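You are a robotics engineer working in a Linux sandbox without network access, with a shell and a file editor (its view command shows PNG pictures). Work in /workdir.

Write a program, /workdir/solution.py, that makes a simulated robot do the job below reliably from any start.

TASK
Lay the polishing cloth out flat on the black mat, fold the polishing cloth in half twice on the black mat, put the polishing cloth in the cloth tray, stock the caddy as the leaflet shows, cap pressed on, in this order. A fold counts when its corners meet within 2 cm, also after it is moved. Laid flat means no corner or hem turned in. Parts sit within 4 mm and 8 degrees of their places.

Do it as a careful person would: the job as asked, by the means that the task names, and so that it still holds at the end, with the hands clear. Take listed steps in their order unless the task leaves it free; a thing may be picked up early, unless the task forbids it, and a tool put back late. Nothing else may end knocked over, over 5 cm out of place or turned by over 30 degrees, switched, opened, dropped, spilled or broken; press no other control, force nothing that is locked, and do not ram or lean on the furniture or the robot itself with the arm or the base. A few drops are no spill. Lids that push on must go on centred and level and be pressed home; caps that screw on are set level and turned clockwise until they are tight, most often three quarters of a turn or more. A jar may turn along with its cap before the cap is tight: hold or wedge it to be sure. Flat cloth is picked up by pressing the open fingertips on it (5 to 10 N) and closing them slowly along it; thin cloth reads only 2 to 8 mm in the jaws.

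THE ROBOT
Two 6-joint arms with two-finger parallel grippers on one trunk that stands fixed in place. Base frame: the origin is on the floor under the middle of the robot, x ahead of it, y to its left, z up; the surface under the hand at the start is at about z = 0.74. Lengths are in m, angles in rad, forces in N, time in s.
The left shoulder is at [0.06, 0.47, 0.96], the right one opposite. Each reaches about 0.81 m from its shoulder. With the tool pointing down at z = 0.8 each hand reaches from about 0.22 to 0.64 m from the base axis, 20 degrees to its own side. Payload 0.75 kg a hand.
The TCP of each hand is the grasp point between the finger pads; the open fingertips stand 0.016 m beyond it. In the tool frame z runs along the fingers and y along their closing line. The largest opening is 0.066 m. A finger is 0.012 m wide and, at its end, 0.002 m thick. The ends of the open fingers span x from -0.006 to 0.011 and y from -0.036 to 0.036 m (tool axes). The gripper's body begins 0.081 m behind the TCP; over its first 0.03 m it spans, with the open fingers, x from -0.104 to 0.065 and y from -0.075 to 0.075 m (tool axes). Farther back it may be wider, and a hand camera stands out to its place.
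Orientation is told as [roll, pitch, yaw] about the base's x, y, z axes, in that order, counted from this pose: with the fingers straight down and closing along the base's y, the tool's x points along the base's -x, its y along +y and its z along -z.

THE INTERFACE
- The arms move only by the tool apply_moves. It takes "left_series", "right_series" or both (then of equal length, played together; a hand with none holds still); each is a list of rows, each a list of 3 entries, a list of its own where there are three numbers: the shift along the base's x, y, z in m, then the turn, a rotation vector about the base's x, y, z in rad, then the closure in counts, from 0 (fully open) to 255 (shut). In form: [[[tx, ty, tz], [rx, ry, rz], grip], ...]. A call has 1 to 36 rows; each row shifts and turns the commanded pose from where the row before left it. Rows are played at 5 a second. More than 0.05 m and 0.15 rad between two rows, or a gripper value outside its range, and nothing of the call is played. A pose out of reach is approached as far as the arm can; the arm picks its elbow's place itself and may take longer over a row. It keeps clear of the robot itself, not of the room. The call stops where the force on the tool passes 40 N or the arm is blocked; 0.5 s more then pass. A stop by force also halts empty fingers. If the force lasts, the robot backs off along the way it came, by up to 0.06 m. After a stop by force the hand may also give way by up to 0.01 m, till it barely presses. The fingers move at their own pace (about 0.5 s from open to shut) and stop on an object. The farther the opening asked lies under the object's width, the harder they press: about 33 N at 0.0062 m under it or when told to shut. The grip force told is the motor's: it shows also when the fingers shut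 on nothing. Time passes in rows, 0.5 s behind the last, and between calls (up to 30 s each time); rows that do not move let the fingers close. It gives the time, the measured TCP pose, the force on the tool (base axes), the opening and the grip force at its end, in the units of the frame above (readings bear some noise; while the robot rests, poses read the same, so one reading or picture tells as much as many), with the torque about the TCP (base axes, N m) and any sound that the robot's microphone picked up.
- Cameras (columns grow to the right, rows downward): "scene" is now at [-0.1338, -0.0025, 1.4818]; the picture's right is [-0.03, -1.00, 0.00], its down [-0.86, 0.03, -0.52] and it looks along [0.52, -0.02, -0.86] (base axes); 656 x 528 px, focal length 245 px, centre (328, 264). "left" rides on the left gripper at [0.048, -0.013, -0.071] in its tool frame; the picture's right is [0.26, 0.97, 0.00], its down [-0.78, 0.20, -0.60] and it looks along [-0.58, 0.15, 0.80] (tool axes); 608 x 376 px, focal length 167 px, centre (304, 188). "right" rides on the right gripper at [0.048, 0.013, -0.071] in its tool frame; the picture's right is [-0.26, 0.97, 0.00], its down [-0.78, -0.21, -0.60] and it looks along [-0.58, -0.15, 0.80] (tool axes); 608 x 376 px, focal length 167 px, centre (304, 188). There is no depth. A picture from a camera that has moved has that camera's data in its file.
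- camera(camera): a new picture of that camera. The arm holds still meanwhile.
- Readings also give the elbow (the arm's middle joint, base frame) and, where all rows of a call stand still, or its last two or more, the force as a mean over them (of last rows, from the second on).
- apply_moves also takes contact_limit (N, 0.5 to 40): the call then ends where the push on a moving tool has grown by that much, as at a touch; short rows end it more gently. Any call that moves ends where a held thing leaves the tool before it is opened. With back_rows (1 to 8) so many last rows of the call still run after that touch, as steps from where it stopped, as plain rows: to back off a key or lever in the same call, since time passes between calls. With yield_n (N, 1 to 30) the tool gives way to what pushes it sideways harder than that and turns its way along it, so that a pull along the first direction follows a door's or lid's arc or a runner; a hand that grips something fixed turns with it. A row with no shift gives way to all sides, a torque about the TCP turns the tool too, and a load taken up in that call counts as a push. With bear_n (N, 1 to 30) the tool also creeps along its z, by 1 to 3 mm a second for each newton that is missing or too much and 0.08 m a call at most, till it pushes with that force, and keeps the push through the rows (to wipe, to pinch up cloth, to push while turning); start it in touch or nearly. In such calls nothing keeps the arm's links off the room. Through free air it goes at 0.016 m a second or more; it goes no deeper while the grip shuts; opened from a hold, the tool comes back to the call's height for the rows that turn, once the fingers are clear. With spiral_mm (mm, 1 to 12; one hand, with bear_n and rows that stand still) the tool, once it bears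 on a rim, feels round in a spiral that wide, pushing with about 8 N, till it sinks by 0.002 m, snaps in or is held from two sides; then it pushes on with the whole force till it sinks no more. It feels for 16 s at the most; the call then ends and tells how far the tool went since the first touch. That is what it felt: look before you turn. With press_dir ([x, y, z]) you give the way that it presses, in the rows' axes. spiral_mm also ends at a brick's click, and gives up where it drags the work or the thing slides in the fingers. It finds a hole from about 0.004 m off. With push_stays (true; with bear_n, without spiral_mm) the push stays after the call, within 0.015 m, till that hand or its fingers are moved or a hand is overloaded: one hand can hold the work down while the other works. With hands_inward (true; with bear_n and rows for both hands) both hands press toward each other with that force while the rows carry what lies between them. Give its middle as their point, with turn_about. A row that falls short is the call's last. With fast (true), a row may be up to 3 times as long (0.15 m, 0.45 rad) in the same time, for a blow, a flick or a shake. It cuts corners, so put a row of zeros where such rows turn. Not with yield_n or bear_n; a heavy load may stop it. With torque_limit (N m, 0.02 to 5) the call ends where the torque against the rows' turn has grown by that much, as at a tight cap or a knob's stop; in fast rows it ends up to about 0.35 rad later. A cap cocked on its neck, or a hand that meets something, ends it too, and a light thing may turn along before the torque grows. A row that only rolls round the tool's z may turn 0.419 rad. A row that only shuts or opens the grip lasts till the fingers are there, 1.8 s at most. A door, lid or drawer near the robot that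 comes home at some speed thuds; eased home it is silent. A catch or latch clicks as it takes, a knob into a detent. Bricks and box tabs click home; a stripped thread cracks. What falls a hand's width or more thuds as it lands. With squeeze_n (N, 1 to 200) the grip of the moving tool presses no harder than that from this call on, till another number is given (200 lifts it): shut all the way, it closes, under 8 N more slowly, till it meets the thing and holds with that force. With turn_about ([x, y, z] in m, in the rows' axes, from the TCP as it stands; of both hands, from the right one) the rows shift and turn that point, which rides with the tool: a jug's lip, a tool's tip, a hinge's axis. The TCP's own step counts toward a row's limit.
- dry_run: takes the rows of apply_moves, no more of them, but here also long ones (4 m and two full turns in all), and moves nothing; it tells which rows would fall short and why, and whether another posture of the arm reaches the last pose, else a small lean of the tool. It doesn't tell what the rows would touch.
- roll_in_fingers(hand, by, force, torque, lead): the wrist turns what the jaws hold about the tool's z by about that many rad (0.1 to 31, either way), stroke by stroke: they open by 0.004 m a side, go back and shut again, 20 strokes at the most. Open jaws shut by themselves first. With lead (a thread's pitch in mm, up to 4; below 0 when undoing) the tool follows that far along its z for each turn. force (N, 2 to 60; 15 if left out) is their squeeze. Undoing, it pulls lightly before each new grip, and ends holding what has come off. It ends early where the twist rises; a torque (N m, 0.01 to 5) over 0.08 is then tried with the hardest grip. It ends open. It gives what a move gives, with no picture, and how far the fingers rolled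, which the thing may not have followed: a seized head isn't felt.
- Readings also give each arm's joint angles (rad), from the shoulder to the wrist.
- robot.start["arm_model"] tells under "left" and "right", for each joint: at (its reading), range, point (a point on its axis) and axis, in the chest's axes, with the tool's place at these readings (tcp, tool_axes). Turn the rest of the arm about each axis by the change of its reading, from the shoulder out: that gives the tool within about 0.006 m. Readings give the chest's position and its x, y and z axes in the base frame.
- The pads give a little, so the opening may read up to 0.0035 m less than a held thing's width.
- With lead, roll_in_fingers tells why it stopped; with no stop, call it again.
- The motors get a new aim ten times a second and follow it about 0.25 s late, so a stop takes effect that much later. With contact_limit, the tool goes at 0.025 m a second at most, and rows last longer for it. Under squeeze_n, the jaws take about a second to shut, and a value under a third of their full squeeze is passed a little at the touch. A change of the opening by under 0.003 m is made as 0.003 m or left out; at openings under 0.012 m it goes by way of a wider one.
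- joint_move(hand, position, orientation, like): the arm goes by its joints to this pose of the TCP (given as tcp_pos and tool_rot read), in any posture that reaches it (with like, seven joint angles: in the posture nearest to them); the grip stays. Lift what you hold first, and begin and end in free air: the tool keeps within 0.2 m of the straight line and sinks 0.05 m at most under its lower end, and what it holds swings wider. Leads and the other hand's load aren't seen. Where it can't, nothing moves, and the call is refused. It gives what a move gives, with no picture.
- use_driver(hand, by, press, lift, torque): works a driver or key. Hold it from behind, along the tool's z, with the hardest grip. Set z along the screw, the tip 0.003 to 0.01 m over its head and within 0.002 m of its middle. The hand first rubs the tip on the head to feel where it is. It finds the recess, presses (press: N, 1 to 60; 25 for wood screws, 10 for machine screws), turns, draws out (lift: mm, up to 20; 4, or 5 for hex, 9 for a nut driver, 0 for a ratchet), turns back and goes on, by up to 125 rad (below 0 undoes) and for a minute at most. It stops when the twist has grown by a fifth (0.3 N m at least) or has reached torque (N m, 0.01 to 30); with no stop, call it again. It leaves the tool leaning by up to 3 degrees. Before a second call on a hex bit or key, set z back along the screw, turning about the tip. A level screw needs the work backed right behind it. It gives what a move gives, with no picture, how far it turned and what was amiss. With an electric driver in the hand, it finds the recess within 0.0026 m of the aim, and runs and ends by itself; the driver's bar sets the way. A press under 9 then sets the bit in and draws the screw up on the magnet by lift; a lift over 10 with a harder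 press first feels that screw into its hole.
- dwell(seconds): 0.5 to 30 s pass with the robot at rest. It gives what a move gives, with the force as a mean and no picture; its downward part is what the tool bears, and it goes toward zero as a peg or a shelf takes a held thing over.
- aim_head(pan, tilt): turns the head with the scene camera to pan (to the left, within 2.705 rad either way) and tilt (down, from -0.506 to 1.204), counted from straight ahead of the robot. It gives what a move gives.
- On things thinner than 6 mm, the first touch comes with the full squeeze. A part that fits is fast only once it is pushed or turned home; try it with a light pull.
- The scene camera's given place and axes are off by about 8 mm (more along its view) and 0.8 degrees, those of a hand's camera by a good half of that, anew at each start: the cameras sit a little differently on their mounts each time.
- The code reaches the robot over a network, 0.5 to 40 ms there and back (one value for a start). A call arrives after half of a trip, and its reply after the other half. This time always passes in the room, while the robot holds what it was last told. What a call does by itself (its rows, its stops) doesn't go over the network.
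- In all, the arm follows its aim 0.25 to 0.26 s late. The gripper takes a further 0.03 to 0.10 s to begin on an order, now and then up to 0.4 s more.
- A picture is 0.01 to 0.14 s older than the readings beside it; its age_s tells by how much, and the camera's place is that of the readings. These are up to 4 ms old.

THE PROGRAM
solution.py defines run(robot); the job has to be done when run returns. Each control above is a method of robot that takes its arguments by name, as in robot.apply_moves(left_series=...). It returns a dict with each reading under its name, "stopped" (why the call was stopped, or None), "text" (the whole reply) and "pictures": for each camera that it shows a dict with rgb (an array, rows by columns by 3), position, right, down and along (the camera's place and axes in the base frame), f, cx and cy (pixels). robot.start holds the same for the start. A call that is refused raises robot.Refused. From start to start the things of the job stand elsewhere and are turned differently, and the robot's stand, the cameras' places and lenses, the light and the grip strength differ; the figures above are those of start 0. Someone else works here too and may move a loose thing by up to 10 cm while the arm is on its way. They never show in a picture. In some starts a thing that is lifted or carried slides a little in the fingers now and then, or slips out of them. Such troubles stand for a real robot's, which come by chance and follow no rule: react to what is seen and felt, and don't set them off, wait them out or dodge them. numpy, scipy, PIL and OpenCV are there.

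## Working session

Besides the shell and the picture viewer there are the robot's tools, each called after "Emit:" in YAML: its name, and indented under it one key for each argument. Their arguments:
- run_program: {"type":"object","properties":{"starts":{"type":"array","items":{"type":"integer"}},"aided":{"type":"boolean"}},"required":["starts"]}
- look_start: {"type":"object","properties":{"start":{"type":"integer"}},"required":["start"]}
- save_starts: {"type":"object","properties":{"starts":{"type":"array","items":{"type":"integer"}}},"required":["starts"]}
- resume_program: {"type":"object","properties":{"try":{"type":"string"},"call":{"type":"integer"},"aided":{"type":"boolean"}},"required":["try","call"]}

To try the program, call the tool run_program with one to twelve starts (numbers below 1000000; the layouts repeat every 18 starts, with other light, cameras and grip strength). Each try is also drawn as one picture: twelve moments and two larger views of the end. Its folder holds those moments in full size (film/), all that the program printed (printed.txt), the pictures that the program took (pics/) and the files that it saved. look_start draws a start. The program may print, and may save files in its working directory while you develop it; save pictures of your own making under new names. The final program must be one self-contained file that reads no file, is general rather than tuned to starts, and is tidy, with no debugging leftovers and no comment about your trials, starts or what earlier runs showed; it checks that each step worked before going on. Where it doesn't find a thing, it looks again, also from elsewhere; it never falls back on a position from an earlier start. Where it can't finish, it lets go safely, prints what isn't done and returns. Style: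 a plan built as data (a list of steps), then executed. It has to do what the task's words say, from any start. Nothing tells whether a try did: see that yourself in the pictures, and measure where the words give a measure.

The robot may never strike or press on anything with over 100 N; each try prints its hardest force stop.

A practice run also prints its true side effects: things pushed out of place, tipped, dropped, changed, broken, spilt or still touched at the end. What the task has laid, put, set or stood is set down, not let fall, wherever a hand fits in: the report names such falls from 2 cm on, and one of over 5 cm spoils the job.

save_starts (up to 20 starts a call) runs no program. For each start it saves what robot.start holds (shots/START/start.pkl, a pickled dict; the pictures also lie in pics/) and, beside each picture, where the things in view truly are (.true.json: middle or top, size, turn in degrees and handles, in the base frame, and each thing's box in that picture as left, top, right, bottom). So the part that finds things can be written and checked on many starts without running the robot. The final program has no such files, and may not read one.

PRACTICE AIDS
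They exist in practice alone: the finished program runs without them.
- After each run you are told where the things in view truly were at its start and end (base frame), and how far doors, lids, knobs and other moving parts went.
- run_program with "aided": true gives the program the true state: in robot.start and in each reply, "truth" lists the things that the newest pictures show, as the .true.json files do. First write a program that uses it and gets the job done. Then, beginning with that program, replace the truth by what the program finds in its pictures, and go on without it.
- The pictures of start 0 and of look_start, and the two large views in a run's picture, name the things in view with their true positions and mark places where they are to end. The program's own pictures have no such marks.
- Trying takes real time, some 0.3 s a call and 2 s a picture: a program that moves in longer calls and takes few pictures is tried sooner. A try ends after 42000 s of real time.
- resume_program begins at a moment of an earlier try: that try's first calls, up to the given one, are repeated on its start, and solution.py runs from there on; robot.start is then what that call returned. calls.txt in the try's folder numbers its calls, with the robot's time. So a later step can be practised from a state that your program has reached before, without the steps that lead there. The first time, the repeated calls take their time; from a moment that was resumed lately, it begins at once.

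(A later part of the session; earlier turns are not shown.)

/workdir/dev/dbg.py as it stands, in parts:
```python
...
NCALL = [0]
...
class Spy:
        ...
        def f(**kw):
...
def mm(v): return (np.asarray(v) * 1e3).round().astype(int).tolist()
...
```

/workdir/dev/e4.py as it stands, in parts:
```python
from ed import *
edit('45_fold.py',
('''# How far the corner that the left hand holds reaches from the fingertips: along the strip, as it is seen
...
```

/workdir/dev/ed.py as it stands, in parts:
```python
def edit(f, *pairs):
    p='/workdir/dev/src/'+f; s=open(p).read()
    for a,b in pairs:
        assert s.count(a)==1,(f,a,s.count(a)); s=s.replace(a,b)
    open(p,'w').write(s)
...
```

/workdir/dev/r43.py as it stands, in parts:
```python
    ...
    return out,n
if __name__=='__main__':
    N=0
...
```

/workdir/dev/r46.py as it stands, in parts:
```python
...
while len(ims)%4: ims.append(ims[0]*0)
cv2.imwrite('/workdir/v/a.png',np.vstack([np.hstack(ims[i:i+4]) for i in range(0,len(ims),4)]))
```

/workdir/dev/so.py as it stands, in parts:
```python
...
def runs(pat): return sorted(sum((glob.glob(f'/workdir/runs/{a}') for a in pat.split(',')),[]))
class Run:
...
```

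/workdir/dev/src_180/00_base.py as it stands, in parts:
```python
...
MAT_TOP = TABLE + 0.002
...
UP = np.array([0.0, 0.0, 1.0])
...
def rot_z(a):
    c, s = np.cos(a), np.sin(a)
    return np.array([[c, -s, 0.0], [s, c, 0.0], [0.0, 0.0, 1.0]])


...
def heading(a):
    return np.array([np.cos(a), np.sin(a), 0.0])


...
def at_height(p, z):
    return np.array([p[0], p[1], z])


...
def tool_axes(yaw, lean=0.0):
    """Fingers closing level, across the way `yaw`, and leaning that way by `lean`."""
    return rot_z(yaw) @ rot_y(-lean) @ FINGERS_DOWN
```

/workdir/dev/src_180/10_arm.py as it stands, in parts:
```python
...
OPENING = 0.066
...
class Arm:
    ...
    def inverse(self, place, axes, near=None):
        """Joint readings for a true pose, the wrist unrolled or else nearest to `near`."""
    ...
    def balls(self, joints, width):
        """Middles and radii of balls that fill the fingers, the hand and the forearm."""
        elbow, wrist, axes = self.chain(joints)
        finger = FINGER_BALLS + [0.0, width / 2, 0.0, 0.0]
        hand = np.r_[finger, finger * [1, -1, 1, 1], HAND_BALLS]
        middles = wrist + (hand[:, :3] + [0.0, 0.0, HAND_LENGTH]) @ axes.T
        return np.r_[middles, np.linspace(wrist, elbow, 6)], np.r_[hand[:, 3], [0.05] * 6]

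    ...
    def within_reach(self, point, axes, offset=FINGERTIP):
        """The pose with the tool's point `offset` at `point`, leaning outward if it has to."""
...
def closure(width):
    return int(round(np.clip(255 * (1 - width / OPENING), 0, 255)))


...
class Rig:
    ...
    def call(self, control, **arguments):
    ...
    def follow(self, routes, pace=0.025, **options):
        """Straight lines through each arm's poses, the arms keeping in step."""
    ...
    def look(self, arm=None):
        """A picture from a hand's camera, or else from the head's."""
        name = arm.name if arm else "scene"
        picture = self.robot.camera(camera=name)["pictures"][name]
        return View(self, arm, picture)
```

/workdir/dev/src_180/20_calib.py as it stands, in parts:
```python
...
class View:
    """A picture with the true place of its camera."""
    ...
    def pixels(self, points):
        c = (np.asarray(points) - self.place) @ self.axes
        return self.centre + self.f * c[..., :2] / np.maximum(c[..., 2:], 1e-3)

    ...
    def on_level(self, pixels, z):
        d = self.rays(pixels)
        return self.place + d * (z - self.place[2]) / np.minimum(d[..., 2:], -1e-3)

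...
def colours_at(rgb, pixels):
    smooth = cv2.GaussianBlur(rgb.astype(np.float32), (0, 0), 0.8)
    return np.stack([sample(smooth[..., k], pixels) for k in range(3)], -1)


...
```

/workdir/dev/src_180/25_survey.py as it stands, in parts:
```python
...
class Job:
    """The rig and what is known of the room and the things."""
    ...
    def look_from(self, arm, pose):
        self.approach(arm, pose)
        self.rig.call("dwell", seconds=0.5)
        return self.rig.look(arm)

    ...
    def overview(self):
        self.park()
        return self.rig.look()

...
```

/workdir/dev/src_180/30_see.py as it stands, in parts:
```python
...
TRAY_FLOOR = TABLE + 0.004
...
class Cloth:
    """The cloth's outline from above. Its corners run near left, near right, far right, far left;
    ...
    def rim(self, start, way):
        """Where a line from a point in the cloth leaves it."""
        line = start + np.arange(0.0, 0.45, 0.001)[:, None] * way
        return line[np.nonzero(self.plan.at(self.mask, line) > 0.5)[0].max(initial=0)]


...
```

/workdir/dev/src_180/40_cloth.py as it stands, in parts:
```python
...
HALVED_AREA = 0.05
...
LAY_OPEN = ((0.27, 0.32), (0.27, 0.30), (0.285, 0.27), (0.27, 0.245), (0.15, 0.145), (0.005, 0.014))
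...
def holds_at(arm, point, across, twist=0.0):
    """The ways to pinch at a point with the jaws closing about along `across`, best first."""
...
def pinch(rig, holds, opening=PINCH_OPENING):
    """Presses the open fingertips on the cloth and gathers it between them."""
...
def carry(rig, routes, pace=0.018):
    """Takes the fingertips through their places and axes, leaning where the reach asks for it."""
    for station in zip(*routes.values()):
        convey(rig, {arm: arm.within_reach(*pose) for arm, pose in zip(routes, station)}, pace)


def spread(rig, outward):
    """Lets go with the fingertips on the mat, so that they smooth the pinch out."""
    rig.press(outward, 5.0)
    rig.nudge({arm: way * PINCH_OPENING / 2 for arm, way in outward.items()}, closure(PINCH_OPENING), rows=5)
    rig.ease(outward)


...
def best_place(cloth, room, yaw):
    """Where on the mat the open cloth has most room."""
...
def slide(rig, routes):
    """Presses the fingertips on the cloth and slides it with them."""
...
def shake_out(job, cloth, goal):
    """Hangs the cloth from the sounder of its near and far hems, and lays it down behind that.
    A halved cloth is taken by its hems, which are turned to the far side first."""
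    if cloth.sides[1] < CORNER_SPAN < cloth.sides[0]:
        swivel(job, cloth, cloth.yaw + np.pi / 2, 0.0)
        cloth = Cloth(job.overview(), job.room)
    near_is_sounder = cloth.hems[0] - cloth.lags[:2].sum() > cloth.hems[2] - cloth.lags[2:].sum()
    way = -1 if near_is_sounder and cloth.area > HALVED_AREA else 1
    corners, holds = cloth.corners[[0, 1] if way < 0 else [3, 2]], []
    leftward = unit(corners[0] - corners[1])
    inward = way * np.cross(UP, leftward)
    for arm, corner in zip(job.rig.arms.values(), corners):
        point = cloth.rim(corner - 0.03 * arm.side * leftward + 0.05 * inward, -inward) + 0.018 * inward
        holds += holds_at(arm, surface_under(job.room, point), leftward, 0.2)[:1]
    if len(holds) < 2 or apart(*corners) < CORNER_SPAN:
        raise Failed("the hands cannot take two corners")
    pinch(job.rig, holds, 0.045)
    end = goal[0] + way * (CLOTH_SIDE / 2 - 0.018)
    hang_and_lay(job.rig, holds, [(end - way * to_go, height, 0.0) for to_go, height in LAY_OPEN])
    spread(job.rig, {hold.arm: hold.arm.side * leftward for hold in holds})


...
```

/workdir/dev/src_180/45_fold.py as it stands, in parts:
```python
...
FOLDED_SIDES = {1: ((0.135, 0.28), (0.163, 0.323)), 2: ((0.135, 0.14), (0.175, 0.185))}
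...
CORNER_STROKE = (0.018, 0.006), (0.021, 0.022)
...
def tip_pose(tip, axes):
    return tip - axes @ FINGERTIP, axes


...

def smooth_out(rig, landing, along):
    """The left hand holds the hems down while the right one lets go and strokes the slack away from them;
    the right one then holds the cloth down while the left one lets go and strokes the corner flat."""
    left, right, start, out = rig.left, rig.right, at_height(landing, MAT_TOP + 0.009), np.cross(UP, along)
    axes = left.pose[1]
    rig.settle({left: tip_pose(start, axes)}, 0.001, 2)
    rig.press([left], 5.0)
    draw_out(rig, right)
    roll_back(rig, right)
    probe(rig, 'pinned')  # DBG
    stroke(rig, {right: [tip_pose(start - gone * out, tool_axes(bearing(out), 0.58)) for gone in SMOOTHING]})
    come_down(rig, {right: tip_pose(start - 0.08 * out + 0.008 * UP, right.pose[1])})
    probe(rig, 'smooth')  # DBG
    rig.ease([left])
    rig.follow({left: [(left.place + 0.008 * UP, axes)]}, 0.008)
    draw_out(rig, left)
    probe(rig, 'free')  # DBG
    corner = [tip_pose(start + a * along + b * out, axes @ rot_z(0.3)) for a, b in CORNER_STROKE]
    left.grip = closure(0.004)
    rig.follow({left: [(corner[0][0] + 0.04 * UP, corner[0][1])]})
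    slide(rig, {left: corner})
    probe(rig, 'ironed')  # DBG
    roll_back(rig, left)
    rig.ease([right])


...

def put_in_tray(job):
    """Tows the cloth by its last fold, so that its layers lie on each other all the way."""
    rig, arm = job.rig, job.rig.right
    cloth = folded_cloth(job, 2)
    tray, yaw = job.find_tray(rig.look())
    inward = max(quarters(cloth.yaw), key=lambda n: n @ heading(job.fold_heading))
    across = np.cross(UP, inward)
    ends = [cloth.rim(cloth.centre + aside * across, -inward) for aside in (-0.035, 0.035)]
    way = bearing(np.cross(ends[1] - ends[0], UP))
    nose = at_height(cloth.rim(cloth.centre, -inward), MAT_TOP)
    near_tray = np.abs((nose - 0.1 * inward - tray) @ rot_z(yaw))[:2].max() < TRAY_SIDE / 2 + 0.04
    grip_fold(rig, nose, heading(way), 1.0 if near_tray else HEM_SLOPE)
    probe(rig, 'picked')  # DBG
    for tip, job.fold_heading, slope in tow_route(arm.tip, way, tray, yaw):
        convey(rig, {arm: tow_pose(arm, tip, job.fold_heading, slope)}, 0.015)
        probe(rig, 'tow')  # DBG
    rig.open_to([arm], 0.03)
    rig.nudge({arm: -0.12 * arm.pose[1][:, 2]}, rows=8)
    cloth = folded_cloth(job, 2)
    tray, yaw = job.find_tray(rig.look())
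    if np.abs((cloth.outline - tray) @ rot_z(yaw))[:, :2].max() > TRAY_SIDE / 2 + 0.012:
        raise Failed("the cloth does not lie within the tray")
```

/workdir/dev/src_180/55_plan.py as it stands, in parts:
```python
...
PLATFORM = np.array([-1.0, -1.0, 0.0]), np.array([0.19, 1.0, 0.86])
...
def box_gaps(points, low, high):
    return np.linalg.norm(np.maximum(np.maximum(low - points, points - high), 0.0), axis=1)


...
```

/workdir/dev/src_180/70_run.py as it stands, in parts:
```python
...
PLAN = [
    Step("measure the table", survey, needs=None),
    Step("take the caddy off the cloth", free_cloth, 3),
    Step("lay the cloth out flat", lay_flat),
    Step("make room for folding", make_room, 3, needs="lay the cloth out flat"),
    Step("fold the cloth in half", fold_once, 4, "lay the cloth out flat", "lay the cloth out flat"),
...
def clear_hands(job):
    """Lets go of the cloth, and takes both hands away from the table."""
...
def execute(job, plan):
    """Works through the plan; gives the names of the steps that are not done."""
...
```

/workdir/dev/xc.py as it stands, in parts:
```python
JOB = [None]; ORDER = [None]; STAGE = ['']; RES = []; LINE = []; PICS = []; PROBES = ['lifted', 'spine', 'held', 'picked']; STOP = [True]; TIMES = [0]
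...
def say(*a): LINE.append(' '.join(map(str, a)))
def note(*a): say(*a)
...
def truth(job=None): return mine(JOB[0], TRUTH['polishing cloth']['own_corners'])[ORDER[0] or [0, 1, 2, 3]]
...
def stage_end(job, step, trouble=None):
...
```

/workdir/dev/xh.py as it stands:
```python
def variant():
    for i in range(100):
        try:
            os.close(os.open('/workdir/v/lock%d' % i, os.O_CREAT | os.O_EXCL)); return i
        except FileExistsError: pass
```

```bash
cd /workdir/dev && PYTHONPATH=. python3 - <<'E'
from ed import *
edit('40_cloth.py',
('''    way = -1 if near_is_sounder and cloth.area > HALVED_AREA else 1
    corners, holds''','''    lay_open(job, cloth, goal, -1 if near_is_sounder and cloth.area > HALVED_AREA else 1)


def lay_open(job, cloth, goal, way):
    """Hangs the cloth from its top layer's far (`way` 1) or near (-1) corners, and lays it down behind them."""
    corners, holds'''),
('''    """Hangs the cloth from the sounder of its near and far hems, and lays it down behind that.
''','''    """Lays the cloth open from the sounder of its near and far hems.
'''))
edit('45_fold.py',
('''def smooth_out(rig, landing, along):''','''def corner_stroke(arm, start, along, axes):
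    """The fingertips' poses over the corner, swung round where the shoulder would meet its end."""
    points = [start + a * along + b * np.cross(UP, along) for a, b in CORNER_STROKE]
    for swung in (rot_z(yaw) @ axes @ rot_z(0.3) for yaw in np.arange(0.0, 0.5, 0.05)):
        if all(arm.inverse(*tip_pose(point - 0.012 * UP, swung), arm.joints) is not None for point in points):
            return [tip_pose(point, swung) for point in points]
    return None


def smooth_out(rig, landing, along):'''),
('''    corner = [tip_pose(start + a * along + b * out, axes @ rot_z(0.3)) for a, b in CORNER_STROKE]
    left.grip = closure(0.004)
    rig.follow({left: [(corner[0][0] + 0.04 * UP, corner[0][1])]})
    slide(rig, {left: corner})
''','''    if corner := corner_stroke(left, start, along, axes):
        left.grip = closure(0.004)
        rig.follow({left: [(corner[0][0] + 0.04 * UP, corner[0][1])]})
        slide(rig, {left: corner})
'''),
('''def put_in_tray(job):''','''def unfold_from_tray(job, cloth):
    """Lifts the top layer by its loose edge, which undoes the last fold, and lays the cloth open on the mat."""
    rig, arm, mat, loose = job.rig, job.rig.right, job.room.mat, heading(job.fold_heading)
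    point = at_height(cloth.rim(cloth.centre, loose) - 0.045 * loose, TRAY_FLOOR + 0.006)
    hold = holds_at(arm, point, np.cross(UP, loose) if ALONG_EDGE else loose, 0.2)[0]
    pinch(rig, [hold], TOP_PINCH)
    carry(rig, {arm: [(place, tool_axes(hold.yaw)) for place in [at_height(point, MAT_TOP + 0.3)] + [
        at_height(mat + [-0.04, 0.125 - to_go, 0.0], MAT_TOP + height) for to_go, height in LAY_OPEN]]})
    spread(rig, {arm: 0 * UP})
    strip = Cloth(job.overview(), job.room)
    note('strip', mm(strip.sides))  # DBG
    lay_open(job, strip, best_place(strip, job.room, job.room.mat_yaw), -1)


def put_in_tray(job):'''))
E
cat > x70.py <<'E'
# cloth only with landing errors; close views in the tray; unfolding
def keep(tag, v, **k):
    pickle.dump(dict(rgb=v.rgb, place=v.place, axes=v.axes, f=v.f, centre=v.centre, c=truth(), **k), open('view_%s.pkl' % tag, 'wb'))
def inspect(job, tag):
    rig = job.rig; R = rig.right
    cloth = Cloth(job.overview(), job.room, MAT_TOP + 0.008); c = at_height(cloth.corners[0], TRAY_FLOOR); R.grip = 0
    yaw = job.fold_heading - 2.36
    for k, (back, h, lean) in enumerate(((0.0, 0.035, 0.15), (-0.005, 0.035, 0.45), (0.01, 0.032, 0.75))):
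        try:
            pose = tip_pose(c - back * heading(yaw) + h * UP, tool_axes(yaw, lean))
            m, r = R.balls(R.inverse(*pose), OPENING)
            if (box_gaps(m, *PLATFORM) - r).min() < 0.005: say('platform', k); continue
            if k: rig.follow({R: [pose]}); rig.call('dwell', seconds=0.5); v = rig.look(R)
            else: v = job.look_from(R, pose)
            keep('%s%d' % (tag, k), v, corner=c, way=job.fold_heading)
        except Exception as e: say('no view', k, e)
    return cloth
OFFS = [(-15, 0), (-12, 10), (0, -16), (0, 16), (18, 0), (12, -12), (-10, -10), (-20, 0), (12, 12), (0, 0), (-8, 0), (0, -10)]
def main(robot):
    global FLAP_ALONG, FLAP_OUT, ALONG_EDGE, TOP_PINCH
    V = variant() % 12; say('V%d' % V); STOP[0] = False; PROBES[:] = []
    ALONG_EDGE, TOP_PINCH = ((1, 0.045), (0, 0.045), (1, 0.036))[V % 3]
    old = FLAP_ALONG, FLAP_OUT
    FLAP_ALONG, FLAP_OUT = ((f[0], np.array(f[1]) - d / 1e3) for f, d in zip(old, OFFS[V]))
    FOLDED_SIDES[2] = (0.12, 0.13), (0.2, 0.2)
    try:
        job = JOB[0] = Job(Spy(robot))
        if execute(job, PLAN[:7]): return
        with suppress(Failed): put_in_tray(job)
        stage_end(job, PLAN[7])
        cloth = inspect(job, 'a')
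        try: unfold_from_tray(job, cloth)
        except Failed as e: say(e); clear_hands(job)
        FLAP_ALONG, FLAP_OUT = old
        for k, step in enumerate(PLAN[2:8]):
            if NCALL[0] > 620 and k < 5: return
            step.action(job); stage_end(job, step)
        inspect(job, 'b')
    except Failed as e: say(e)
    finally: print(' | '.join(l for l in LINE if not l.startswith(('dz', 'seen', 'flap', 'creep', 's0', 'hover', 'w'))))
E
cd ..; rm -f v/lock*; python3 dev/build.py dbg.py xh.py xc.py x70.py; cd dev; python3 - <<'E'
from so import *
for d in runs('177_start75[3-9]'):
    r=Run(d); R=r.rig.right; c=[x for x in r.res if x['tag']=='end' and x['stage']=='tray'][-1]['c'].mean(0); fh=np.radians((r.truth['cloth tray']['yaw']+45)%90-45)+1.48
    yaw=fh-2.36; o=[]
    for back,h,lean in ((0.0, 0.035, 0.15), (-0.005, 0.035, 0.45), (0.01, 0.032, 0.75)):
        q=R.inverse(*tip_pose(c-back*heading(yaw)+h*UP,tool_axes(yaw,lean))); m,rr=R.balls(q,OPENING); o.append((round(q[4],2),round((box_gaps(m,*PLATFORM)-rr).min(),3)))
    p=c+[.075,-.045,0]; l=heading(fh)
    print(c,*o,[(round(h.yaw,2),round(h.lean,1)) for h in (holds_at(R,p,a,.2)[0] for a in (l,np.cross(UP,l)))])
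    for a in (l,np.cross(UP,l)):
        h=holds_at(R,p,a,.2)[0]; [R.within_reach(at_height(r.room.mat+[-.04,.125-t,0],MAT_TOP+z),tool_axes(h.yaw)) for t,z in LAY_OPEN]
E
```

```text
[ 0.338 -0.357  0.748] (np.float64(0.64), np.float64(0.08)) (np.float64(0.71), np.float64(0.059)) (np.float64(0.95), np.float64(0.025)) [(np.float64(-0.06), np.float64(-0.0)), (np.float64(1.51), np.float64(-0.0))]
[ 0.31  -0.341  0.748] (np.float64(0.57), np.float64(0.053)) (np.float64(0.69), np.float64(0.033)) (np.float64(0.94), np.float64(-0.002)) [(np.float64(-0.09), np.float64(-0.0)), (np.float64(1.48), np.float64(-0.0))]
[ 0.352 -0.331  0.749] (np.float64(0.68), np.float64(0.089)) (np.float64(0.84), np.float64(0.075)) (np.float64(1.08), np.float64(0.053)) [(np.float64(-0.35), np.float64(-0.0)), (np.float64(1.22), np.float64(-0.0))]
[ 0.303 -0.316  0.749] (np.float64(0.66), np.float64(0.048)) (np.float64(0.79), np.float64(0.028)) (np.float64(1.04), np.float64(-0.007)) [(np.float64(-0.09), np.float64(-0.0)), (np.float64(1.48), np.float64(-0.0))]
[ 0.329 -0.324  0.748] (np.float64(0.66), np.float64(0.071)) (np.float64(0.76), np.float64(0.051)) (np.float64(1.0), np.float64(0.018)) [(np.float64(-0.09), np.float64(-0.0)), (np.float64(1.48), np.float64(-0.0))]
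[ 0.341 -0.357  0.748] (np.float64(0.64), np.float64(0.082)) (np.float64(0.72), np.float64(0.062)) (np.float64(0.95), np.float64(0.029)) [(np.float64(-0.09), np.float64(-0.0)), (np.float64(1.48), np.float64(-0.0))]
[ 0.344 -0.33   0.748] (np.float64(0.66), np.float64(0.085)) (np.float64(0.75), np.float64(0.064)) (np.float64(0.98), np.float64(0.032)) [(np.float64(-0.09), np.float64(-0.0)), (np.float64(1.48), np.float64(-0.0))]
```

Emit:
run_program:
  starts: [765,766,767,768,769,770,771,772,775,760,762,764]
  aided: true

```text
start 765: the program ran to its end; ended at 1044 s after 647 calls; force stops 0; side effects: none; picture: runs/181_start765/film.png
truly, at the start (base frame, m): polishing cloth middle [0.35, 0.335, 0.74], its own corners [[0.223, 0.517, 0.741], [0.19, 0.22, 0.706], [0.468, 0.161, 0.743], [0.521, 0.458, 0.741]], 100% lying open; black mat top [0.455, -0.05, 0.742], turned -90.0 degrees; cloth tray top [0.394, -0.402, 0.744], turned -95.0 degrees; cleaning caddy middle [0.578, 0.24, 0.756], turned -138.0 degrees; dropper bottle middle [0.579, -0.333, 0.78], turned -178.0 degrees; dust blower middle [0.579, -0.467, 0.797], turned 62.0 degrees; swab tube middle [0.652, -0.556, 0.78], turned -134.0 degrees; dropper cap middle [0.582, -0.547, 0.75], turned -125.0 degrees; cloth tray middle [0.394, -0.402, 0.752], turned -95.0 degrees
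truly, at the end (base frame, m): polishing cloth middle [0.42, -0.049, 0.743], its own corners [[0.261, 0.099, 0.747], [0.273, -0.191, 0.753], [0.57, -0.196, 0.743], [0.56, 0.098, 0.748]], 100% lying open; black mat top [0.455, -0.05, 0.742], turned -90.0 degrees; cloth tray top [0.394, -0.402, 0.744], turned -95.0 degrees; cleaning caddy middle [0.581, 0.256, 0.756], turned -137.0 degrees; dropper bottle middle [0.579, -0.333, 0.78], turned -178.0 degrees; dust blower middle [0.579, -0.467, 0.797], turned 62.0 degrees; swab tube middle [0.652, -0.556, 0.78], turned -134.0 degrees; dropper cap middle [0.582, -0.547, 0.75], turned -125.0 degrees; cloth tray middle [0.394, -0.402, 0.752], turned -95.0 degrees
V2 | F1,0,-1,4 | flat5 | turn@180 4,1 | t-1/6 | f2@301 x 2 12 19 y 2 -21 -27 W34 | tray@335 x -1 24 21 y 3 9 7 W26 | platform 2 | strip [129, 355] | N34,-166,-17,-1 | N38,-163,-21,4 | N32,-161,-24,4 | SHAKE | N-9,-6,-17,-9 | N-9,-16,-14,-7 | N-14,-5,-16,-10 | N-8,-11,-12,-3 | N-9,-9,-11,-4 | SHAKE | N-21,-12,-10,-8 | N-8,-7,-17,-4 | F-10,-8,-9,-3 | N-15,-8,-12,-2 | F-9,-4,-8,2 | flat22

start 766: the program ran to its end; ended at 1044 s after 693 calls; force stops 0; side effects: none; picture: runs/181_start766/film.png
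truly, at the start (base frame, m): polishing cloth middle [0.418, 0.292, 0.743], its own corners [[0.298, 0.476, 0.741], [0.238, 0.181, 0.741], [0.534, 0.117, 0.744], [0.588, 0.389, 0.744]], 100% lying open; black mat top [0.455, -0.05, 0.742], turned -90.0 degrees; cloth tray top [0.408, -0.408, 0.744], turned -95.0 degrees; cleaning caddy middle [0.598, 0.298, 0.756], turned 126.0 degrees; dropper bottle middle [0.617, -0.411, 0.78], turned 164.0 degrees; dust blower middle [0.481, -0.591, 0.797], turned -20.0 degrees; swab tube middle [0.666, -0.576, 0.78], turned 98.0 degrees; dropper cap middle [0.685, -0.323, 0.75], turned 83.0 degrees; cloth tray middle [0.408, -0.408, 0.752], turned -95.0 degrees
truly, at the end (base frame, m): polishing cloth middle [0.414, -0.4, 0.75], its own corners [[0.358, -0.318, 0.756], [0.361, -0.314, 0.746], [0.357, -0.316, 0.748], [0.357, -0.328, 0.749]], 26% lying open; black mat top [0.455, -0.05, 0.742], turned -90.0 degrees; cloth tray top [0.408, -0.408, 0.744], turned -95.0 degrees; cleaning caddy middle [0.598, 0.298, 0.756], turned 126.0 degrees; dropper bottle middle [0.617, -0.411, 0.78], turned 164.0 degrees; dust blower middle [0.481, -0.591, 0.797], turned -20.0 degrees; swab tube middle [0.666, -0.576, 0.78], turned 98.0 degrees; dropper cap middle [0.685, -0.323, 0.75], turned 83.0 degrees; cloth tray middle [0.408, -0.408, 0.752], turned -95.0 degrees
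V11 | F1,-6,-4,5 | F-2,-2,-2,2 | F0,-2,-4,1 | flat6 | turn@159 6,4 | t-1/8 | f2@265 x 3 15 18 y 1 -15 -16 W24 | tray@301 x 1 22 13 y 2 8 8 W24 | strip [179, 336] | N-2,-73,-4,-6 | N-1,-70,2,-6 | SHAKE | N-7,-3,-8,-6 | F-8,0,-8,-4 | F-9,0,-10,-5 | F-7,-1,-10,-3 | flat16 | turn@539 8,6 | t-6/7 | f2@648 x -4 -13 5 y 4 0 -3 W19 | tray@682 x -4 -4 -3 y -2 -14 -4 W15

start 767: the program ran to its end; ended at 989 s after 602 calls; force stops 0; side effects: lens cloth is still touched; picture: runs/181_start767/film.png
truly, at the start (base frame, m): polishing cloth middle [0.35, 0.292, 0.74], its own corners [[0.216, 0.469, 0.741], [0.188, 0.169, 0.713], [0.475, 0.123, 0.742], [0.516, 0.422, 0.741]], 100% lying open; black mat top [0.455, -0.1, 0.742], turned -90.0 degrees; cloth tray top [0.373, -0.461, 0.744], turned -88.0 degrees; cleaning caddy middle [0.615, 0.242, 0.756], turned -178.0 degrees; dropper bottle middle [0.527, -0.577, 0.78], turned 100.0 degrees; dust blower middle [0.695, -0.478, 0.797], turned -38.0 degrees; swab tube middle [0.597, -0.456, 0.78], turned -54.0 degrees; dropper cap middle [0.632, -0.402, 0.75], turned -170.0 degrees; cloth tray middle [0.373, -0.461, 0.752], turned -88.0 degrees
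truly, at the end (base frame, m): polishing cloth middle [0.523, -0.09, 0.751], its own corners [[0.439, 0.045, 0.744], [0.501, -0.009, 0.743], [0.468, -0.237, 0.755], [0.463, -0.135, 0.743]], 32% lying open; black mat top [0.455, -0.1, 0.742], turned -90.0 degrees; cloth tray top [0.373, -0.461, 0.744], turned -88.0 degrees; cleaning caddy middle [0.615, 0.242, 0.756], turned -178.0 degrees; dropper bottle middle [0.527, -0.577, 0.78], turned 100.0 degrees; dust blower middle [0.695, -0.478, 0.797], turned -38.0 degrees; swab tube middle [0.597, -0.456, 0.78], turned -54.0 degrees; dropper cap middle [0.632, -0.402, 0.75], turned -170.0 degrees; cloth tray middle [0.373, -0.461, 0.752], turned -88.0 degrees; leaflet middle [0.859, 0.031, 0.873], turned -93.0 degrees
Laying the cloth out again: the hands cannot take two corners.
V9 | F2,6,-4,3 | flat5 | turn@146 3,3 | t-3/7 | f2@254 x 0 -5 -2 y 3 4 6 W8 | tray@293 x -2 -1 -3 y 2 -4 -4 W7 | platform 2 | strip [133, 325] | SHAKE | SHAKE | the cloth does not lie flat

start 768: the program ran to its end; ended at 1063 s after 656 calls; force stops 0; side effects: none; picture: runs/181_start768/film.png
truly, at the start (base frame, m): polishing cloth middle [0.349, 0.283, 0.74], its own corners [[0.189, 0.424, 0.716], [0.208, 0.123, 0.741], [0.51, 0.147, 0.742], [0.481, 0.448, 0.741]], 100% lying open; black mat top [0.455, -0.1, 0.742], turned -90.0 degrees; cloth tray top [0.368, -0.452, 0.744], turned -88.0 degrees; cleaning caddy middle [0.593, 0.322, 0.756], turned -171.0 degrees; dropper bottle middle [0.646, -0.459, 0.78], turned 123.0 degrees; dust blower middle [0.528, -0.578, 0.797], turned 176.0 degrees; swab tube middle [0.45, -0.627, 0.78], turned -31.0 degrees; dropper cap middle [0.686, -0.524, 0.75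], turned -96.0 degrees; cloth tray middle [0.368, -0.452, 0.752], turned -88.0 degrees
truly, at the end (base frame, m): polishing cloth middle [0.422, -0.094, 0.743], its own corners [[0.271, 0.062, 0.749], [0.271, -0.232, 0.75], [0.567, -0.245, 0.743], [0.566, 0.051, 0.743]], 100% lying open; black mat top [0.455, -0.1, 0.742], turned -90.0 degrees; cloth tray top [0.368, -0.452, 0.744], turned -88.0 degrees; cleaning caddy middle [0.593, 0.322, 0.756], turned -171.0 degrees; dropper bottle middle [0.646, -0.459, 0.78], turned 123.0 degrees; dust blower middle [0.528, -0.578, 0.797], turned 176.0 degrees; swab tube middle [0.45, -0.627, 0.78], turned -31.0 degrees; dropper cap middle [0.686, -0.524, 0.75], turned -96.0 degrees; cloth tray middle [0.368, -0.452, 0.752], turned -88.0 degrees
V8 | F-1,-5,2,-2 | F-6,-2,0,0 | F-7,-2,0,1 | flat7 | turn@177 6,6 | t-5/7 | f2@292 x 6 13 18 y 0 3 -1 W19 | tray@326 x 1 -1 -4 y 4 12 12 W14 | platform 2 | strip [166, 339] | SHAKE | N-4,-5,-16,1 | N-6,-5,-11,0 | N-4,-2,-13,2 | SHAKE | N-28,-6,-17,-3 | F-8,-3,-12,4 | F-6,-7,-9,-3 | F-5,-9,-9,-6 | flat27

start 769: the program ran to its end; ended at 898 s after 626 calls; force stops 0; side effects: none; picture: runs/181_start769/film.png
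truly, at the start (base frame, m): polishing cloth middle [0.355, 0.367, 0.74], its own corners [[0.24, 0.557, 0.741], [0.191, 0.264, 0.702], [0.462, 0.185, 0.742], [0.533, 0.479, 0.741]], 100% lying open; black mat top [0.455, -0.05, 0.742], turned -90.0 degrees; cloth tray top [0.408, -0.308, 0.745], turned 87.0 degrees; cleaning caddy middle [0.537, 0.284, 0.756], turned -101.0 degrees; dropper bottle middle [0.512, -0.464, 0.78], turned 158.0 degrees; dust blower middle [0.656, -0.552, 0.797], turned 6.0 degrees; swab tube middle [0.441, -0.505, 0.78], turned -87.0 degrees; dropper cap middle [0.684, -0.435, 0.75], turned 91.0 degrees; cloth tray middle [0.408, -0.308, 0.753], turned 87.0 degrees
truly, at the end (base frame, m): polishing cloth middle [0.417, -0.313, 0.75], its own corners [[0.357, -0.239, 0.759], [0.36, -0.226, 0.747], [0.36, -0.224, 0.754], [0.361, -0.238, 0.753]], 28% lying open; black mat top [0.455, -0.05, 0.742], turned -90.0 degrees; cloth tray top [0.41, -0.311, 0.745], turned 88.0 degrees; cleaning caddy middle [0.577, 0.275, 0.756], turned -102.0 degrees; dropper bottle middle [0.512, -0.464, 0.78], turned 158.0 degrees; dust blower middle [0.656, -0.552, 0.797], turned 6.0 degrees; swab tube middle [0.441, -0.505, 0.78], turned -87.0 degrees; dropper cap middle [0.684, -0.435, 0.75], turned 91.0 degrees; cloth tray middle [0.41, -0.312, 0.753], turned 88.0 degrees
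V0 | F0,-4,-4,7 | F-1,0,-5,6 | flat5 | turn@162 3,4 | t-1/7 | f2@271 x 2 -21 -14 y 3 11 7 W24 | tray@307 x -1 -13 -22 y 1 -17 -20 W30 | strip [173, 356] | N-21,-2,-7,-3 | F-6,2,-7,-4 | F-11,-2,-9,2 | flat9 | turn@462 6,4 | t-1/7 | f2@580 x 4 -7 3 y 2 -1 -6 W12 | tray@615 x 0 1 -3 y 2 -12 -13 W18

start 770: the program ran to its end; ended at 1010 s after 611 calls; force stops 0; side effects: none; picture: runs/181_start770/film.png
truly, at the start (base frame, m): polishing cloth middle [0.339, 0.299, 0.74], its own corners [[0.195, 0.463, 0.726], [0.191, 0.161, 0.712], [0.479, 0.142, 0.745], [0.492, 0.444, 0.741]], 100% lying open; black mat top [0.455, -0.05, 0.742], turned -90.0 degrees; cloth tray top [0.373, -0.397, 0.744], turned -94.0 degrees; cleaning caddy middle [0.558, 0.228, 0.757], turned 66.0 degrees; dropper bottle middle [0.442, -0.601, 0.78], turned -68.0 degrees; dust blower middle [0.59, -0.461, 0.797], turned 141.0 degrees; swab tube middle [0.623, -0.374, 0.78], turned 97.0 degrees; dropper cap middle [0.529, -0.528, 0.75], turned -117.0 degrees; cloth tray middle [0.373, -0.397, 0.752], turned -94.0 degrees
truly, at the end (base frame, m): polishing cloth middle [0.398, 0.001, 0.748], its own corners [[0.311, -0.012, 0.748], [0.58, -0.068, 0.743], [0.295, -0.123, 0.746], [0.277, 0.033, 0.746]], 56% lying open; black mat top [0.455, -0.05, 0.742], turned -90.0 degrees; cloth tray top [0.373, -0.397, 0.744], turned -94.0 degrees; cleaning caddy middle [0.558, 0.263, 0.756], turned 65.0 degrees; dropper bottle middle [0.442, -0.601, 0.78], turned -68.0 degrees; dust blower middle [0.59, -0.461, 0.797], turned 141.0 degrees; swab tube middle [0.623, -0.374, 0.78], turned 97.0 degrees; cloth tray middle [0.373, -0.397, 0.752], turned -94.0 degrees
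Laying the cloth out again: the hands cannot take two corners.
V6 | F-2,3,-4,6 | flat4 | turn@153 4,5 | t3/8 | f2@265 x 3 -11 -10 y 2 -8 -9 W17 | tray@304 x 0 7 -1 y 1 -15 -19 W20 | platform 2 | strip [168, 209] | the hands cannot take two corners | N-142,-97,-182,-161 | N-123,-174,-101,-196 | SHAKE | N-125,-173,-101,-194 | SHAKE | N-109,-26,4,-150 | SHAKE | the cloth does not lie flat

start 771: the program ran to its end; ended at 875 s after 601 calls; force stops 0; side effects: none; picture: runs/181_start771/film.png
truly, at the start (base frame, m): polishing cloth middle [0.346, 0.282, 0.74], its own corners [[0.213, 0.46, 0.741], [0.192, 0.161, 0.704], [0.47, 0.111, 0.744], [0.513, 0.411, 0.741]], 100% lying open; black mat top [0.455, -0.05, 0.742], turned -90.0 degrees; cloth tray top [0.393, -0.436, 0.744], turned -88.0 degrees; cleaning caddy middle [0.597, 0.25, 0.756], turned 102.0 degrees; dropper bottle middle [0.652, -0.333, 0.78], turned -154.0 degrees; dust blower middle [0.711, -0.5, 0.797], turned -66.0 degrees; swab tube middle [0.629, -0.405, 0.78], turned 26.0 degrees; dropper cap middle [0.553, -0.335, 0.75], turned 77.0 degrees; cloth tray middle [0.393, -0.436, 0.752], turned -88.0 degrees
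truly, at the end (base frame, m): polishing cloth middle [0.398, -0.429, 0.75], its own corners [[0.326, -0.356, 0.753], [0.334, -0.353, 0.75], [0.334, -0.352, 0.752], [0.336, -0.356, 0.753]], 25% lying open; black mat top [0.455, -0.05, 0.742], turned -90.0 degrees; cloth tray top [0.393, -0.436, 0.744], turned -88.0 degrees; cleaning caddy middle [0.597, 0.25, 0.756], turned 102.0 degrees; dropper bottle middle [0.652, -0.333, 0.78], turned -154.0 degrees; dust blower middle [0.711, -0.5, 0.797], turned -66.0 degrees; swab tube middle [0.629, -0.405, 0.78], turned 26.0 degrees; dropper cap middle [0.553, -0.335, 0.75], turned 77.0 degrees; cloth tray middle [0.393, -0.436, 0.752], turned -88.0 degrees
V10 | F1,0,4,-2 | F1,3,-1,0 | flat5 | turn@146 6,7 | t-1/8 | f2@254 x 6 -5 3 y 2 2 -1 W11 | tray@288 x -2 -3 -10 y 5 -10 -14 W21 | strip [158, 299] | N-12,-4,-6,-12 | F-7,1,-3,-2 | F-2,-4,-1,-1 | flat10 | turn@448 6,4 | t-7/7 | f2@555 x 3 1 0 y 0 1 5 W8 | tray@590 x 0 2 -8 y 1 -3 -3 W10

start 772: the program ran to its end; ended at 996 s after 621 calls; force stops 0; side effects: lens cloth is still touched; picture: runs/181_start772/film.png
truly, at the start (base frame, m): polishing cloth middle [0.349, 0.298, 0.741], its own corners [[0.213, 0.473, 0.741], [0.188, 0.173, 0.714], [0.477, 0.131, 0.744], [0.514, 0.428, 0.741]], 100% lying open; black mat top [0.455, -0.05, 0.742], turned -90.0 degrees; cloth tray top [0.378, -0.414, 0.744], turned -90.0 degrees; cleaning caddy middle [0.566, 0.367, 0.756], turned -122.0 degrees; dropper bottle middle [0.564, -0.343, 0.78], turned -120.0 degrees; dust blower middle [0.555, -0.435, 0.797], turned -102.0 degrees; swab tube middle [0.662, -0.397, 0.78], turned -64.0 degrees; dropper cap middle [0.672, -0.5, 0.75],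 turned 95.0 degrees; cloth tray middle [0.378, -0.414, 0.752], turned -90.0 degrees
truly, at the end (base frame, m): polishing cloth middle [0.446, -0.031, 0.745], its own corners [[0.315, -0.204, 0.744], [0.55, -0.111, 0.743], [0.535, 0.055, 0.743], [0.307, 0.089, 0.743]], 84% lying open; black mat top [0.455, -0.05, 0.742], turned -90.0 degrees; cloth tray top [0.378, -0.414, 0.744], turned -90.0 degrees; cleaning caddy middle [0.566, 0.367, 0.756], turned -122.0 degrees; dropper bottle middle [0.564, -0.343, 0.78], turned -120.0 degrees; dust blower middle [0.555, -0.435, 0.797], turned -102.0 degrees; swab tube middle [0.662, -0.397, 0.78], turned -64.0 degrees; dropper cap middle [0.672, -0.5, 0.75], turned 95.0 degrees; leaflet middle [0.816, 0.104, 0.873], turned -83.0 degrees; cloth tray middle [0.378, -0.414, 0.752], turned -90.0 degrees
Laying the cloth out again: the hands cannot take two corners.
V7 | F1,-2,-3,0 | F0,-2,-4,-2 | F-5,0,-1,-1 | flat6 | turn@155 6,5 | t1/8 | f2@266 x 5 -18 -20 y 1 2 4 W25 | tray@304 x 0 -3 -7 y 4 -20 -24 W29 | platform 2 | strip [157, 191] | the hands cannot take two corners | SHAKE | SHAKE | N-85,-38,-76,-31 | N-62,-34,-73,-28 | N-40,-29,-72,-28 | SHAKE | N-24,-46,-53,-41 | N-13,-40,-67,-36 | the cloth does not lie flat

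start 775: the program ran to its end; ended at 938 s after 564 calls; force stops 0; side effects: none; picture: runs/181_start775/film.png
truly, at the start (base frame, m): polishing cloth middle [0.363, 0.262, 0.742], its own corners [[0.219, 0.43, 0.741], [0.197, 0.129, 0.738], [0.5, 0.102, 0.744], [0.522, 0.401, 0.741]], 100% lying open; black mat top [0.455, -0.05, 0.742], turned -90.0 degrees; cloth tray top [0.397, -0.404, 0.744], turned -90.0 degrees; cleaning caddy middle [0.551, 0.267, 0.756], turned -114.0 degrees; dropper bottle middle [0.555, -0.472, 0.78], turned 18.0 degrees; dust blower middle [0.697, -0.512, 0.797], turned 58.0 degrees; swab tube middle [0.541, -0.601, 0.78], turned 134.0 degrees; dropper cap middle [0.569, -0.357, 0.75], turned -67.0 degrees; cloth tray middle [0.397, -0.404, 0.752], turned -90.0 degrees
truly, at the end (base frame, m): polishing cloth middle [0.352, -0.018, 0.746], its own corners [[0.402, 0.117, 0.744], [0.228, 0.0, 0.741], [0.259, -0.193, 0.743], [0.28, 0.1, 0.744]], 53% lying open; black mat top [0.455, -0.05, 0.742], turned -90.0 degrees; cloth tray top [0.397, -0.404, 0.744], turned -90.0 degrees; cleaning caddy middle [0.551, 0.267, 0.756], turned -114.0 degrees; dropper bottle middle [0.555, -0.472, 0.78], turned 18.0 degrees; dust blower middle [0.697, -0.512, 0.797], turned 58.0 degrees; swab tube middle [0.541, -0.601, 0.78], turned 134.0 degrees; dropper cap middle [0.569, -0.357, 0.75], turned -67.0 degrees; cloth tray middle [0.397, -0.404, 0.752], turned -90.0 degrees
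V4 | F2,5,-3,3 | flat4 | turn@124 4,4 | t1/8 | f2@230 x 3 22 19 y 3 0 -3 W22 | tray@264 x -3 4 3 y 3 20 17 W20 | strip [190, 284] | the hands cannot take two corners | SHAKE | SHAKE | the cloth does not lie flat

start 760: the program ran to its end; ended at 1088 s after 744 calls; force stops 0; side effects: none; picture: runs/181_start760/film.png
truly, at the start (base frame, m): polishing cloth middle [0.359, 0.364, 0.74], its own corners [[0.184, 0.476, 0.708], [0.245, 0.184, 0.741], [0.538, 0.256, 0.742], [0.463, 0.548, 0.741]], 100% lying open; black mat top [0.455, -0.05, 0.742], turned -90.0 degrees; cloth tray top [0.405, -0.406, 0.744], turned -100.0 degrees; cleaning caddy middle [0.551, 0.295, 0.756], turned 95.0 degrees; dropper bottle middle [0.582, -0.495, 0.78], turned 120.0 degrees; dust blower middle [0.616, -0.421, 0.797], turned -32.0 degrees; swab tube middle [0.551, -0.568, 0.78], turned 48.0 degrees; dropper cap middle [0.608, -0.346, 0.75], turned 62.0 degrees; cloth tray middle [0.405, -0.406, 0.752], turned -100.0 degrees
truly, at the end (base frame, m): polishing cloth middle [0.406, -0.409, 0.75], its own corners [[0.354, -0.329, 0.756], [0.347, -0.33, 0.745], [0.344, -0.324, 0.748], [0.345, -0.325, 0.752]], 26% lying open; black mat top [0.455, -0.05, 0.742], turned -90.0 degrees; cloth tray top [0.405, -0.406, 0.744], turned -100.0 degrees; cleaning caddy middle [0.591, 0.3, 0.756], turned 96.0 degrees; dropper bottle middle [0.582, -0.495, 0.78], turned 120.0 degrees; dust blower middle [0.616, -0.421, 0.797], turned -32.0 degrees; swab tube middle [0.551, -0.568, 0.78], turned 48.0 degrees; dropper cap middle [0.608, -0.346, 0.75], turned 62.0 degrees; cloth tray middle [0.405, -0.406, 0.752], turned -100.0 degrees
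V3 | F-4,-4,-2,3 | F-5,-3,-7,5 | F-6,0,-7,5 | flat6 | turn@190 4,4 | t-3/6 | f2@306 x 5 -6 -3 y 2 34 25 W35 | tray@344 x -1 -31 -33 y 3 2 -6 W34 | strip [142, 325] | N-10,-4,-22,-81 | SHAKE | N-15,-3,-6,-11 | N-12,-2,-7,-5 | F-4,-1,-7,-5 | F-8,-1,-9,-8 | flat16 | turn@586 9,6 | t1/11 | f2@701 x 6 2 8 y 3 1 -14 W19 | tray@733 x -3 -2 7 y 6 5 1 W14

start 762: the program ran to its end; ended at 907 s after 608 calls; force stops 0; side effects: none; picture: runs/181_start762/film.png
truly, at the start (base frame, m): polishing cloth middle [0.333, 0.284, 0.739], its own corners [[0.195, 0.444, 0.712], [0.194, 0.141, 0.707], [0.476, 0.131, 0.744], [0.481, 0.433, 0.741]], 100% lying open; black mat top [0.455, -0.05, 0.742], turned -90.0 degrees; cloth tray top [0.365, -0.395, 0.744], turned -90.0 degrees; cleaning caddy middle [0.591, 0.314, 0.756], turned 40.0 degrees; dropper bottle middle [0.611, -0.399, 0.78], turned -141.0 degrees; dust blower middle [0.501, -0.579, 0.797], turned -57.0 degrees; swab tube middle [0.602, -0.299, 0.78], turned -66.0 degrees; dropper cap middle [0.647, -0.464, 0.75], turned -48.0 degrees; cloth tray middle [0.365, -0.395, 0.752], turned -90.0 degrees
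truly, at the end (base frame, m): polishing cloth middle [0.373, -0.39, 0.749], its own corners [[0.307, -0.318, 0.756], [0.303, -0.322, 0.745], [0.299, -0.318, 0.747], [0.303, -0.312, 0.749]], 27% lying open; black mat top [0.455, -0.05, 0.742], turned -90.0 degrees; cloth tray top [0.365, -0.395, 0.744], turned -90.0 degrees; cleaning caddy middle [0.591, 0.314, 0.756], turned 40.0 degrees; dropper bottle middle [0.611, -0.399, 0.78], turned -141.0 degrees; dust blower middle [0.501, -0.579, 0.797], turned -57.0 degrees; swab tube middle [0.602, -0.299, 0.78], turned -66.0 degrees; dropper cap middle [0.647, -0.464, 0.75], turned -48.0 degrees; cloth tray middle [0.365, -0.395, 0.752], turned -90.0 degrees
V1 | F0,-3,0,-2 | F-2,-6,-6,4 | F-2,-6,-4,2 | flat6 | turn@151 5,4 | t-3/7 | f2@268 x 4 -15 -10 y 2 18 17 W25 | tray@303 x -1 -22 -28 y 3 -16 -17 W34 | platform 2 | strip [178, 305] | N-25,-3,-8,-11 | F-11,-1,-5,-8 | N-15,-2,-4,-3 | F-13,-3,-4,-6 | flat10 | turn@454 6,7 | t0/7 | f2@566 x 6 9 16 y 4 0 -12 W22 | tray@600 x -4 0 4 y 4 10 4 W12 | platform 2

start 764: the program ran to its end; ended at 1051 s after 645 calls; force stops 0; side effects: none; picture: runs/181_start764/film.png
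truly, at the start (base frame, m): polishing cloth middle [0.363, 0.347, 0.741], its own corners [[0.224, 0.52, 0.741], [0.193, 0.219, 0.736], [0.493, 0.181, 0.742], [0.525, 0.482, 0.741]], 100% lying open; black mat top [0.455, -0.05, 0.742], turned -90.0 degrees; cloth tray top [0.375, -0.396, 0.744], turned -87.0 degrees; cleaning caddy middle [0.609, 0.339, 0.756], turned 52.0 degrees; dropper bottle middle [0.566, -0.418, 0.78], turned 56.0 degrees; dust blower middle [0.505, -0.565, 0.797], turned -72.0 degrees; swab tube middle [0.727, -0.376, 0.78], turned 8.0 degrees; dropper cap middle [0.556, -0.346, 0.75], turned 36.0 degrees; cloth tray middle [0.375, -0.396, 0.752], turned -87.0 degrees
truly, at the end (base frame, m): polishing cloth middle [0.342, -0.047, 0.746], its own corners [[0.268, 0.099, 0.746], [0.286, -0.199, 0.745], [0.284, -0.196, 0.743], [0.288, 0.1, 0.743]], 48% lying open; black mat top [0.455, -0.05, 0.742], turned -90.0 degrees; cloth tray top [0.375, -0.396, 0.744], turned -87.0 degrees; cleaning caddy middle [0.609, 0.339, 0.756], turned 52.0 degrees; dropper bottle middle [0.566, -0.418, 0.78], turned 56.0 degrees; dust blower middle [0.505, -0.565, 0.797], turned -72.0 degrees; swab tube middle [0.727, -0.376, 0.78], turned 8.0 degrees; cloth tray middle [0.375, -0.396, 0.752], turned -87.0 degrees
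V5 | F0,3,-6,6 | flat4 | turn@125 4,3 | t-4/7 | f2@236 x 4 31 31 y -1 -19 -27 W41 | tray@271 x 0 17 17 y 3 27 23 W32 | platform 2 | strip [156, 344] | SHAKE | SHAKE | SHAKE | the cloth does not lie flat
```

```bash
cd /workdir; cd dev; grep -n "class View" -A42 src/*.py | cut -d- -f3- ; cat > r48.py <<'E'
from so import *
def load(f):
    d=pickle.load(open(f,'rb')); v=View.__new__(View)
    v.rgb,v.place,v.axes,v.f,v.centre=d['rgb'],d['place'],d['axes'],d['f'],d['centre']; v.balanced=v.rgb
    return v,d
def rect(v,d,step=0.0005,lo=-0.055,hi=0.02):
    g=np.arange(lo,hi,step); a=heading(d['way']); b=np.cross(UP,a)
    o=at_height(d['corner'],TRAY_FLOOR+0.005)
    return colours_at(v.rgb,v.pixels(o+g[:,None,None]*a+g[:,None]*b)),g,o,a,b
def tr(v,d,o,a,b):
    p=np.array([v.on_level(v.pixels(c),o[2]) for c in d['c']])-o
    return np.c_[p@a,p@b]
if __name__=='__main__':
    ims=[]
    for f in sorted(glob.glob('/workdir/runs/181*/view_[ab]%s.pkl'%sys.argv[1])):
        v,d=load(f); im,g,o,a,b=rect(v,d,0.075/240); im=np.ascontiguousarray(im[:240,:240,::-1]).astype(np.uint8)
        for k,q in zip('4123',tr(v,d,o,a,b)): cv2.circle(im,tuple(int(x) for x in (q[::-1]-g[0])/(g[1]-g[0])),2,{'4':(0,0,255),'3':(255,0,255),'2':(255,0,0),'1':(0,160,0)}[k],-1)
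        cv2.putText(im,f[-15:-12]+f[-6:-4]+' W%d'%(1e3*max(np.linalg.norm(p-q) for p in d['c'] for q in d['c'])),(3,14),0,.5,(0,0,0),1); ims.append(im)
    while len(ims)%5: ims.append(ims[0]*0)
    cv2.imwrite('/workdir/v/a.png',np.vstack([np.hstack(ims[i:i+5]) for i in range(0,len(ims),5)]))
E
python3 r48.py 1
```

```text
src/20_calib.py:6:class View:
    """A picture with the true place of its camera."""

    def __init__(self, rig, arm, picture):
        self.rig, self.arm = rig, arm
        self.rgb = np.asarray(picture["rgb"])
        self.balanced = balance(self.rgb)
        self.f, self.centre = picture["f"], np.array([picture["cx"], picture["cy"]]) - 0.5
        self.given = np.asarray(picture["position"], float), picture_axes(picture)
        if arm:
            axes = self.given[1] @ arm.mount[1].T
            self.joints = arm.refine(arm.joints, self.given[0] - axes @ arm.mount[0], axes)
            self.width = arm.width
        self.place, self.axes = self.pose()

    def pose(self, error=None):
        if self.arm:
            return self.arm.camera_pose(self.joints, error)
        e = self.rig.scene_error if error is None else error
        return self.given[0] + e[:3], turn(e[3:]) @ self.given[1]

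    def pixels(self, points):
        c = (np.asarray(points) - self.place) @ self.axes
        return self.centre + self.f * c[..., :2] / np.maximum(c[..., 2:], 1e-3)

    def rays(self, pixels):
        c = (np.asarray(pixels, float) - self.centre) / self.f
        return np.concatenate([c, np.ones_like(c[..., :1])], -1) @ self.axes.T

    def on_level(self, pixels, z):
        d = self.rays(pixels)
        return self.place + d * (z - self.place[2]) / np.minimum(d[..., 2:], -1e-3)

    def colours(self, points):
        pixels = self.pixels(points)
        return np.stack([sample(self.balanced[..., k], pixels) for k in range(3)], -1)

    def shows(self, pixels, margin=2):
        size = np.array(self.rgb.shape[1::-1])
        return ((pixels >= margin) & (pixels < size - 1 - margin)).all(-1)


def sample(image, pixels):
```

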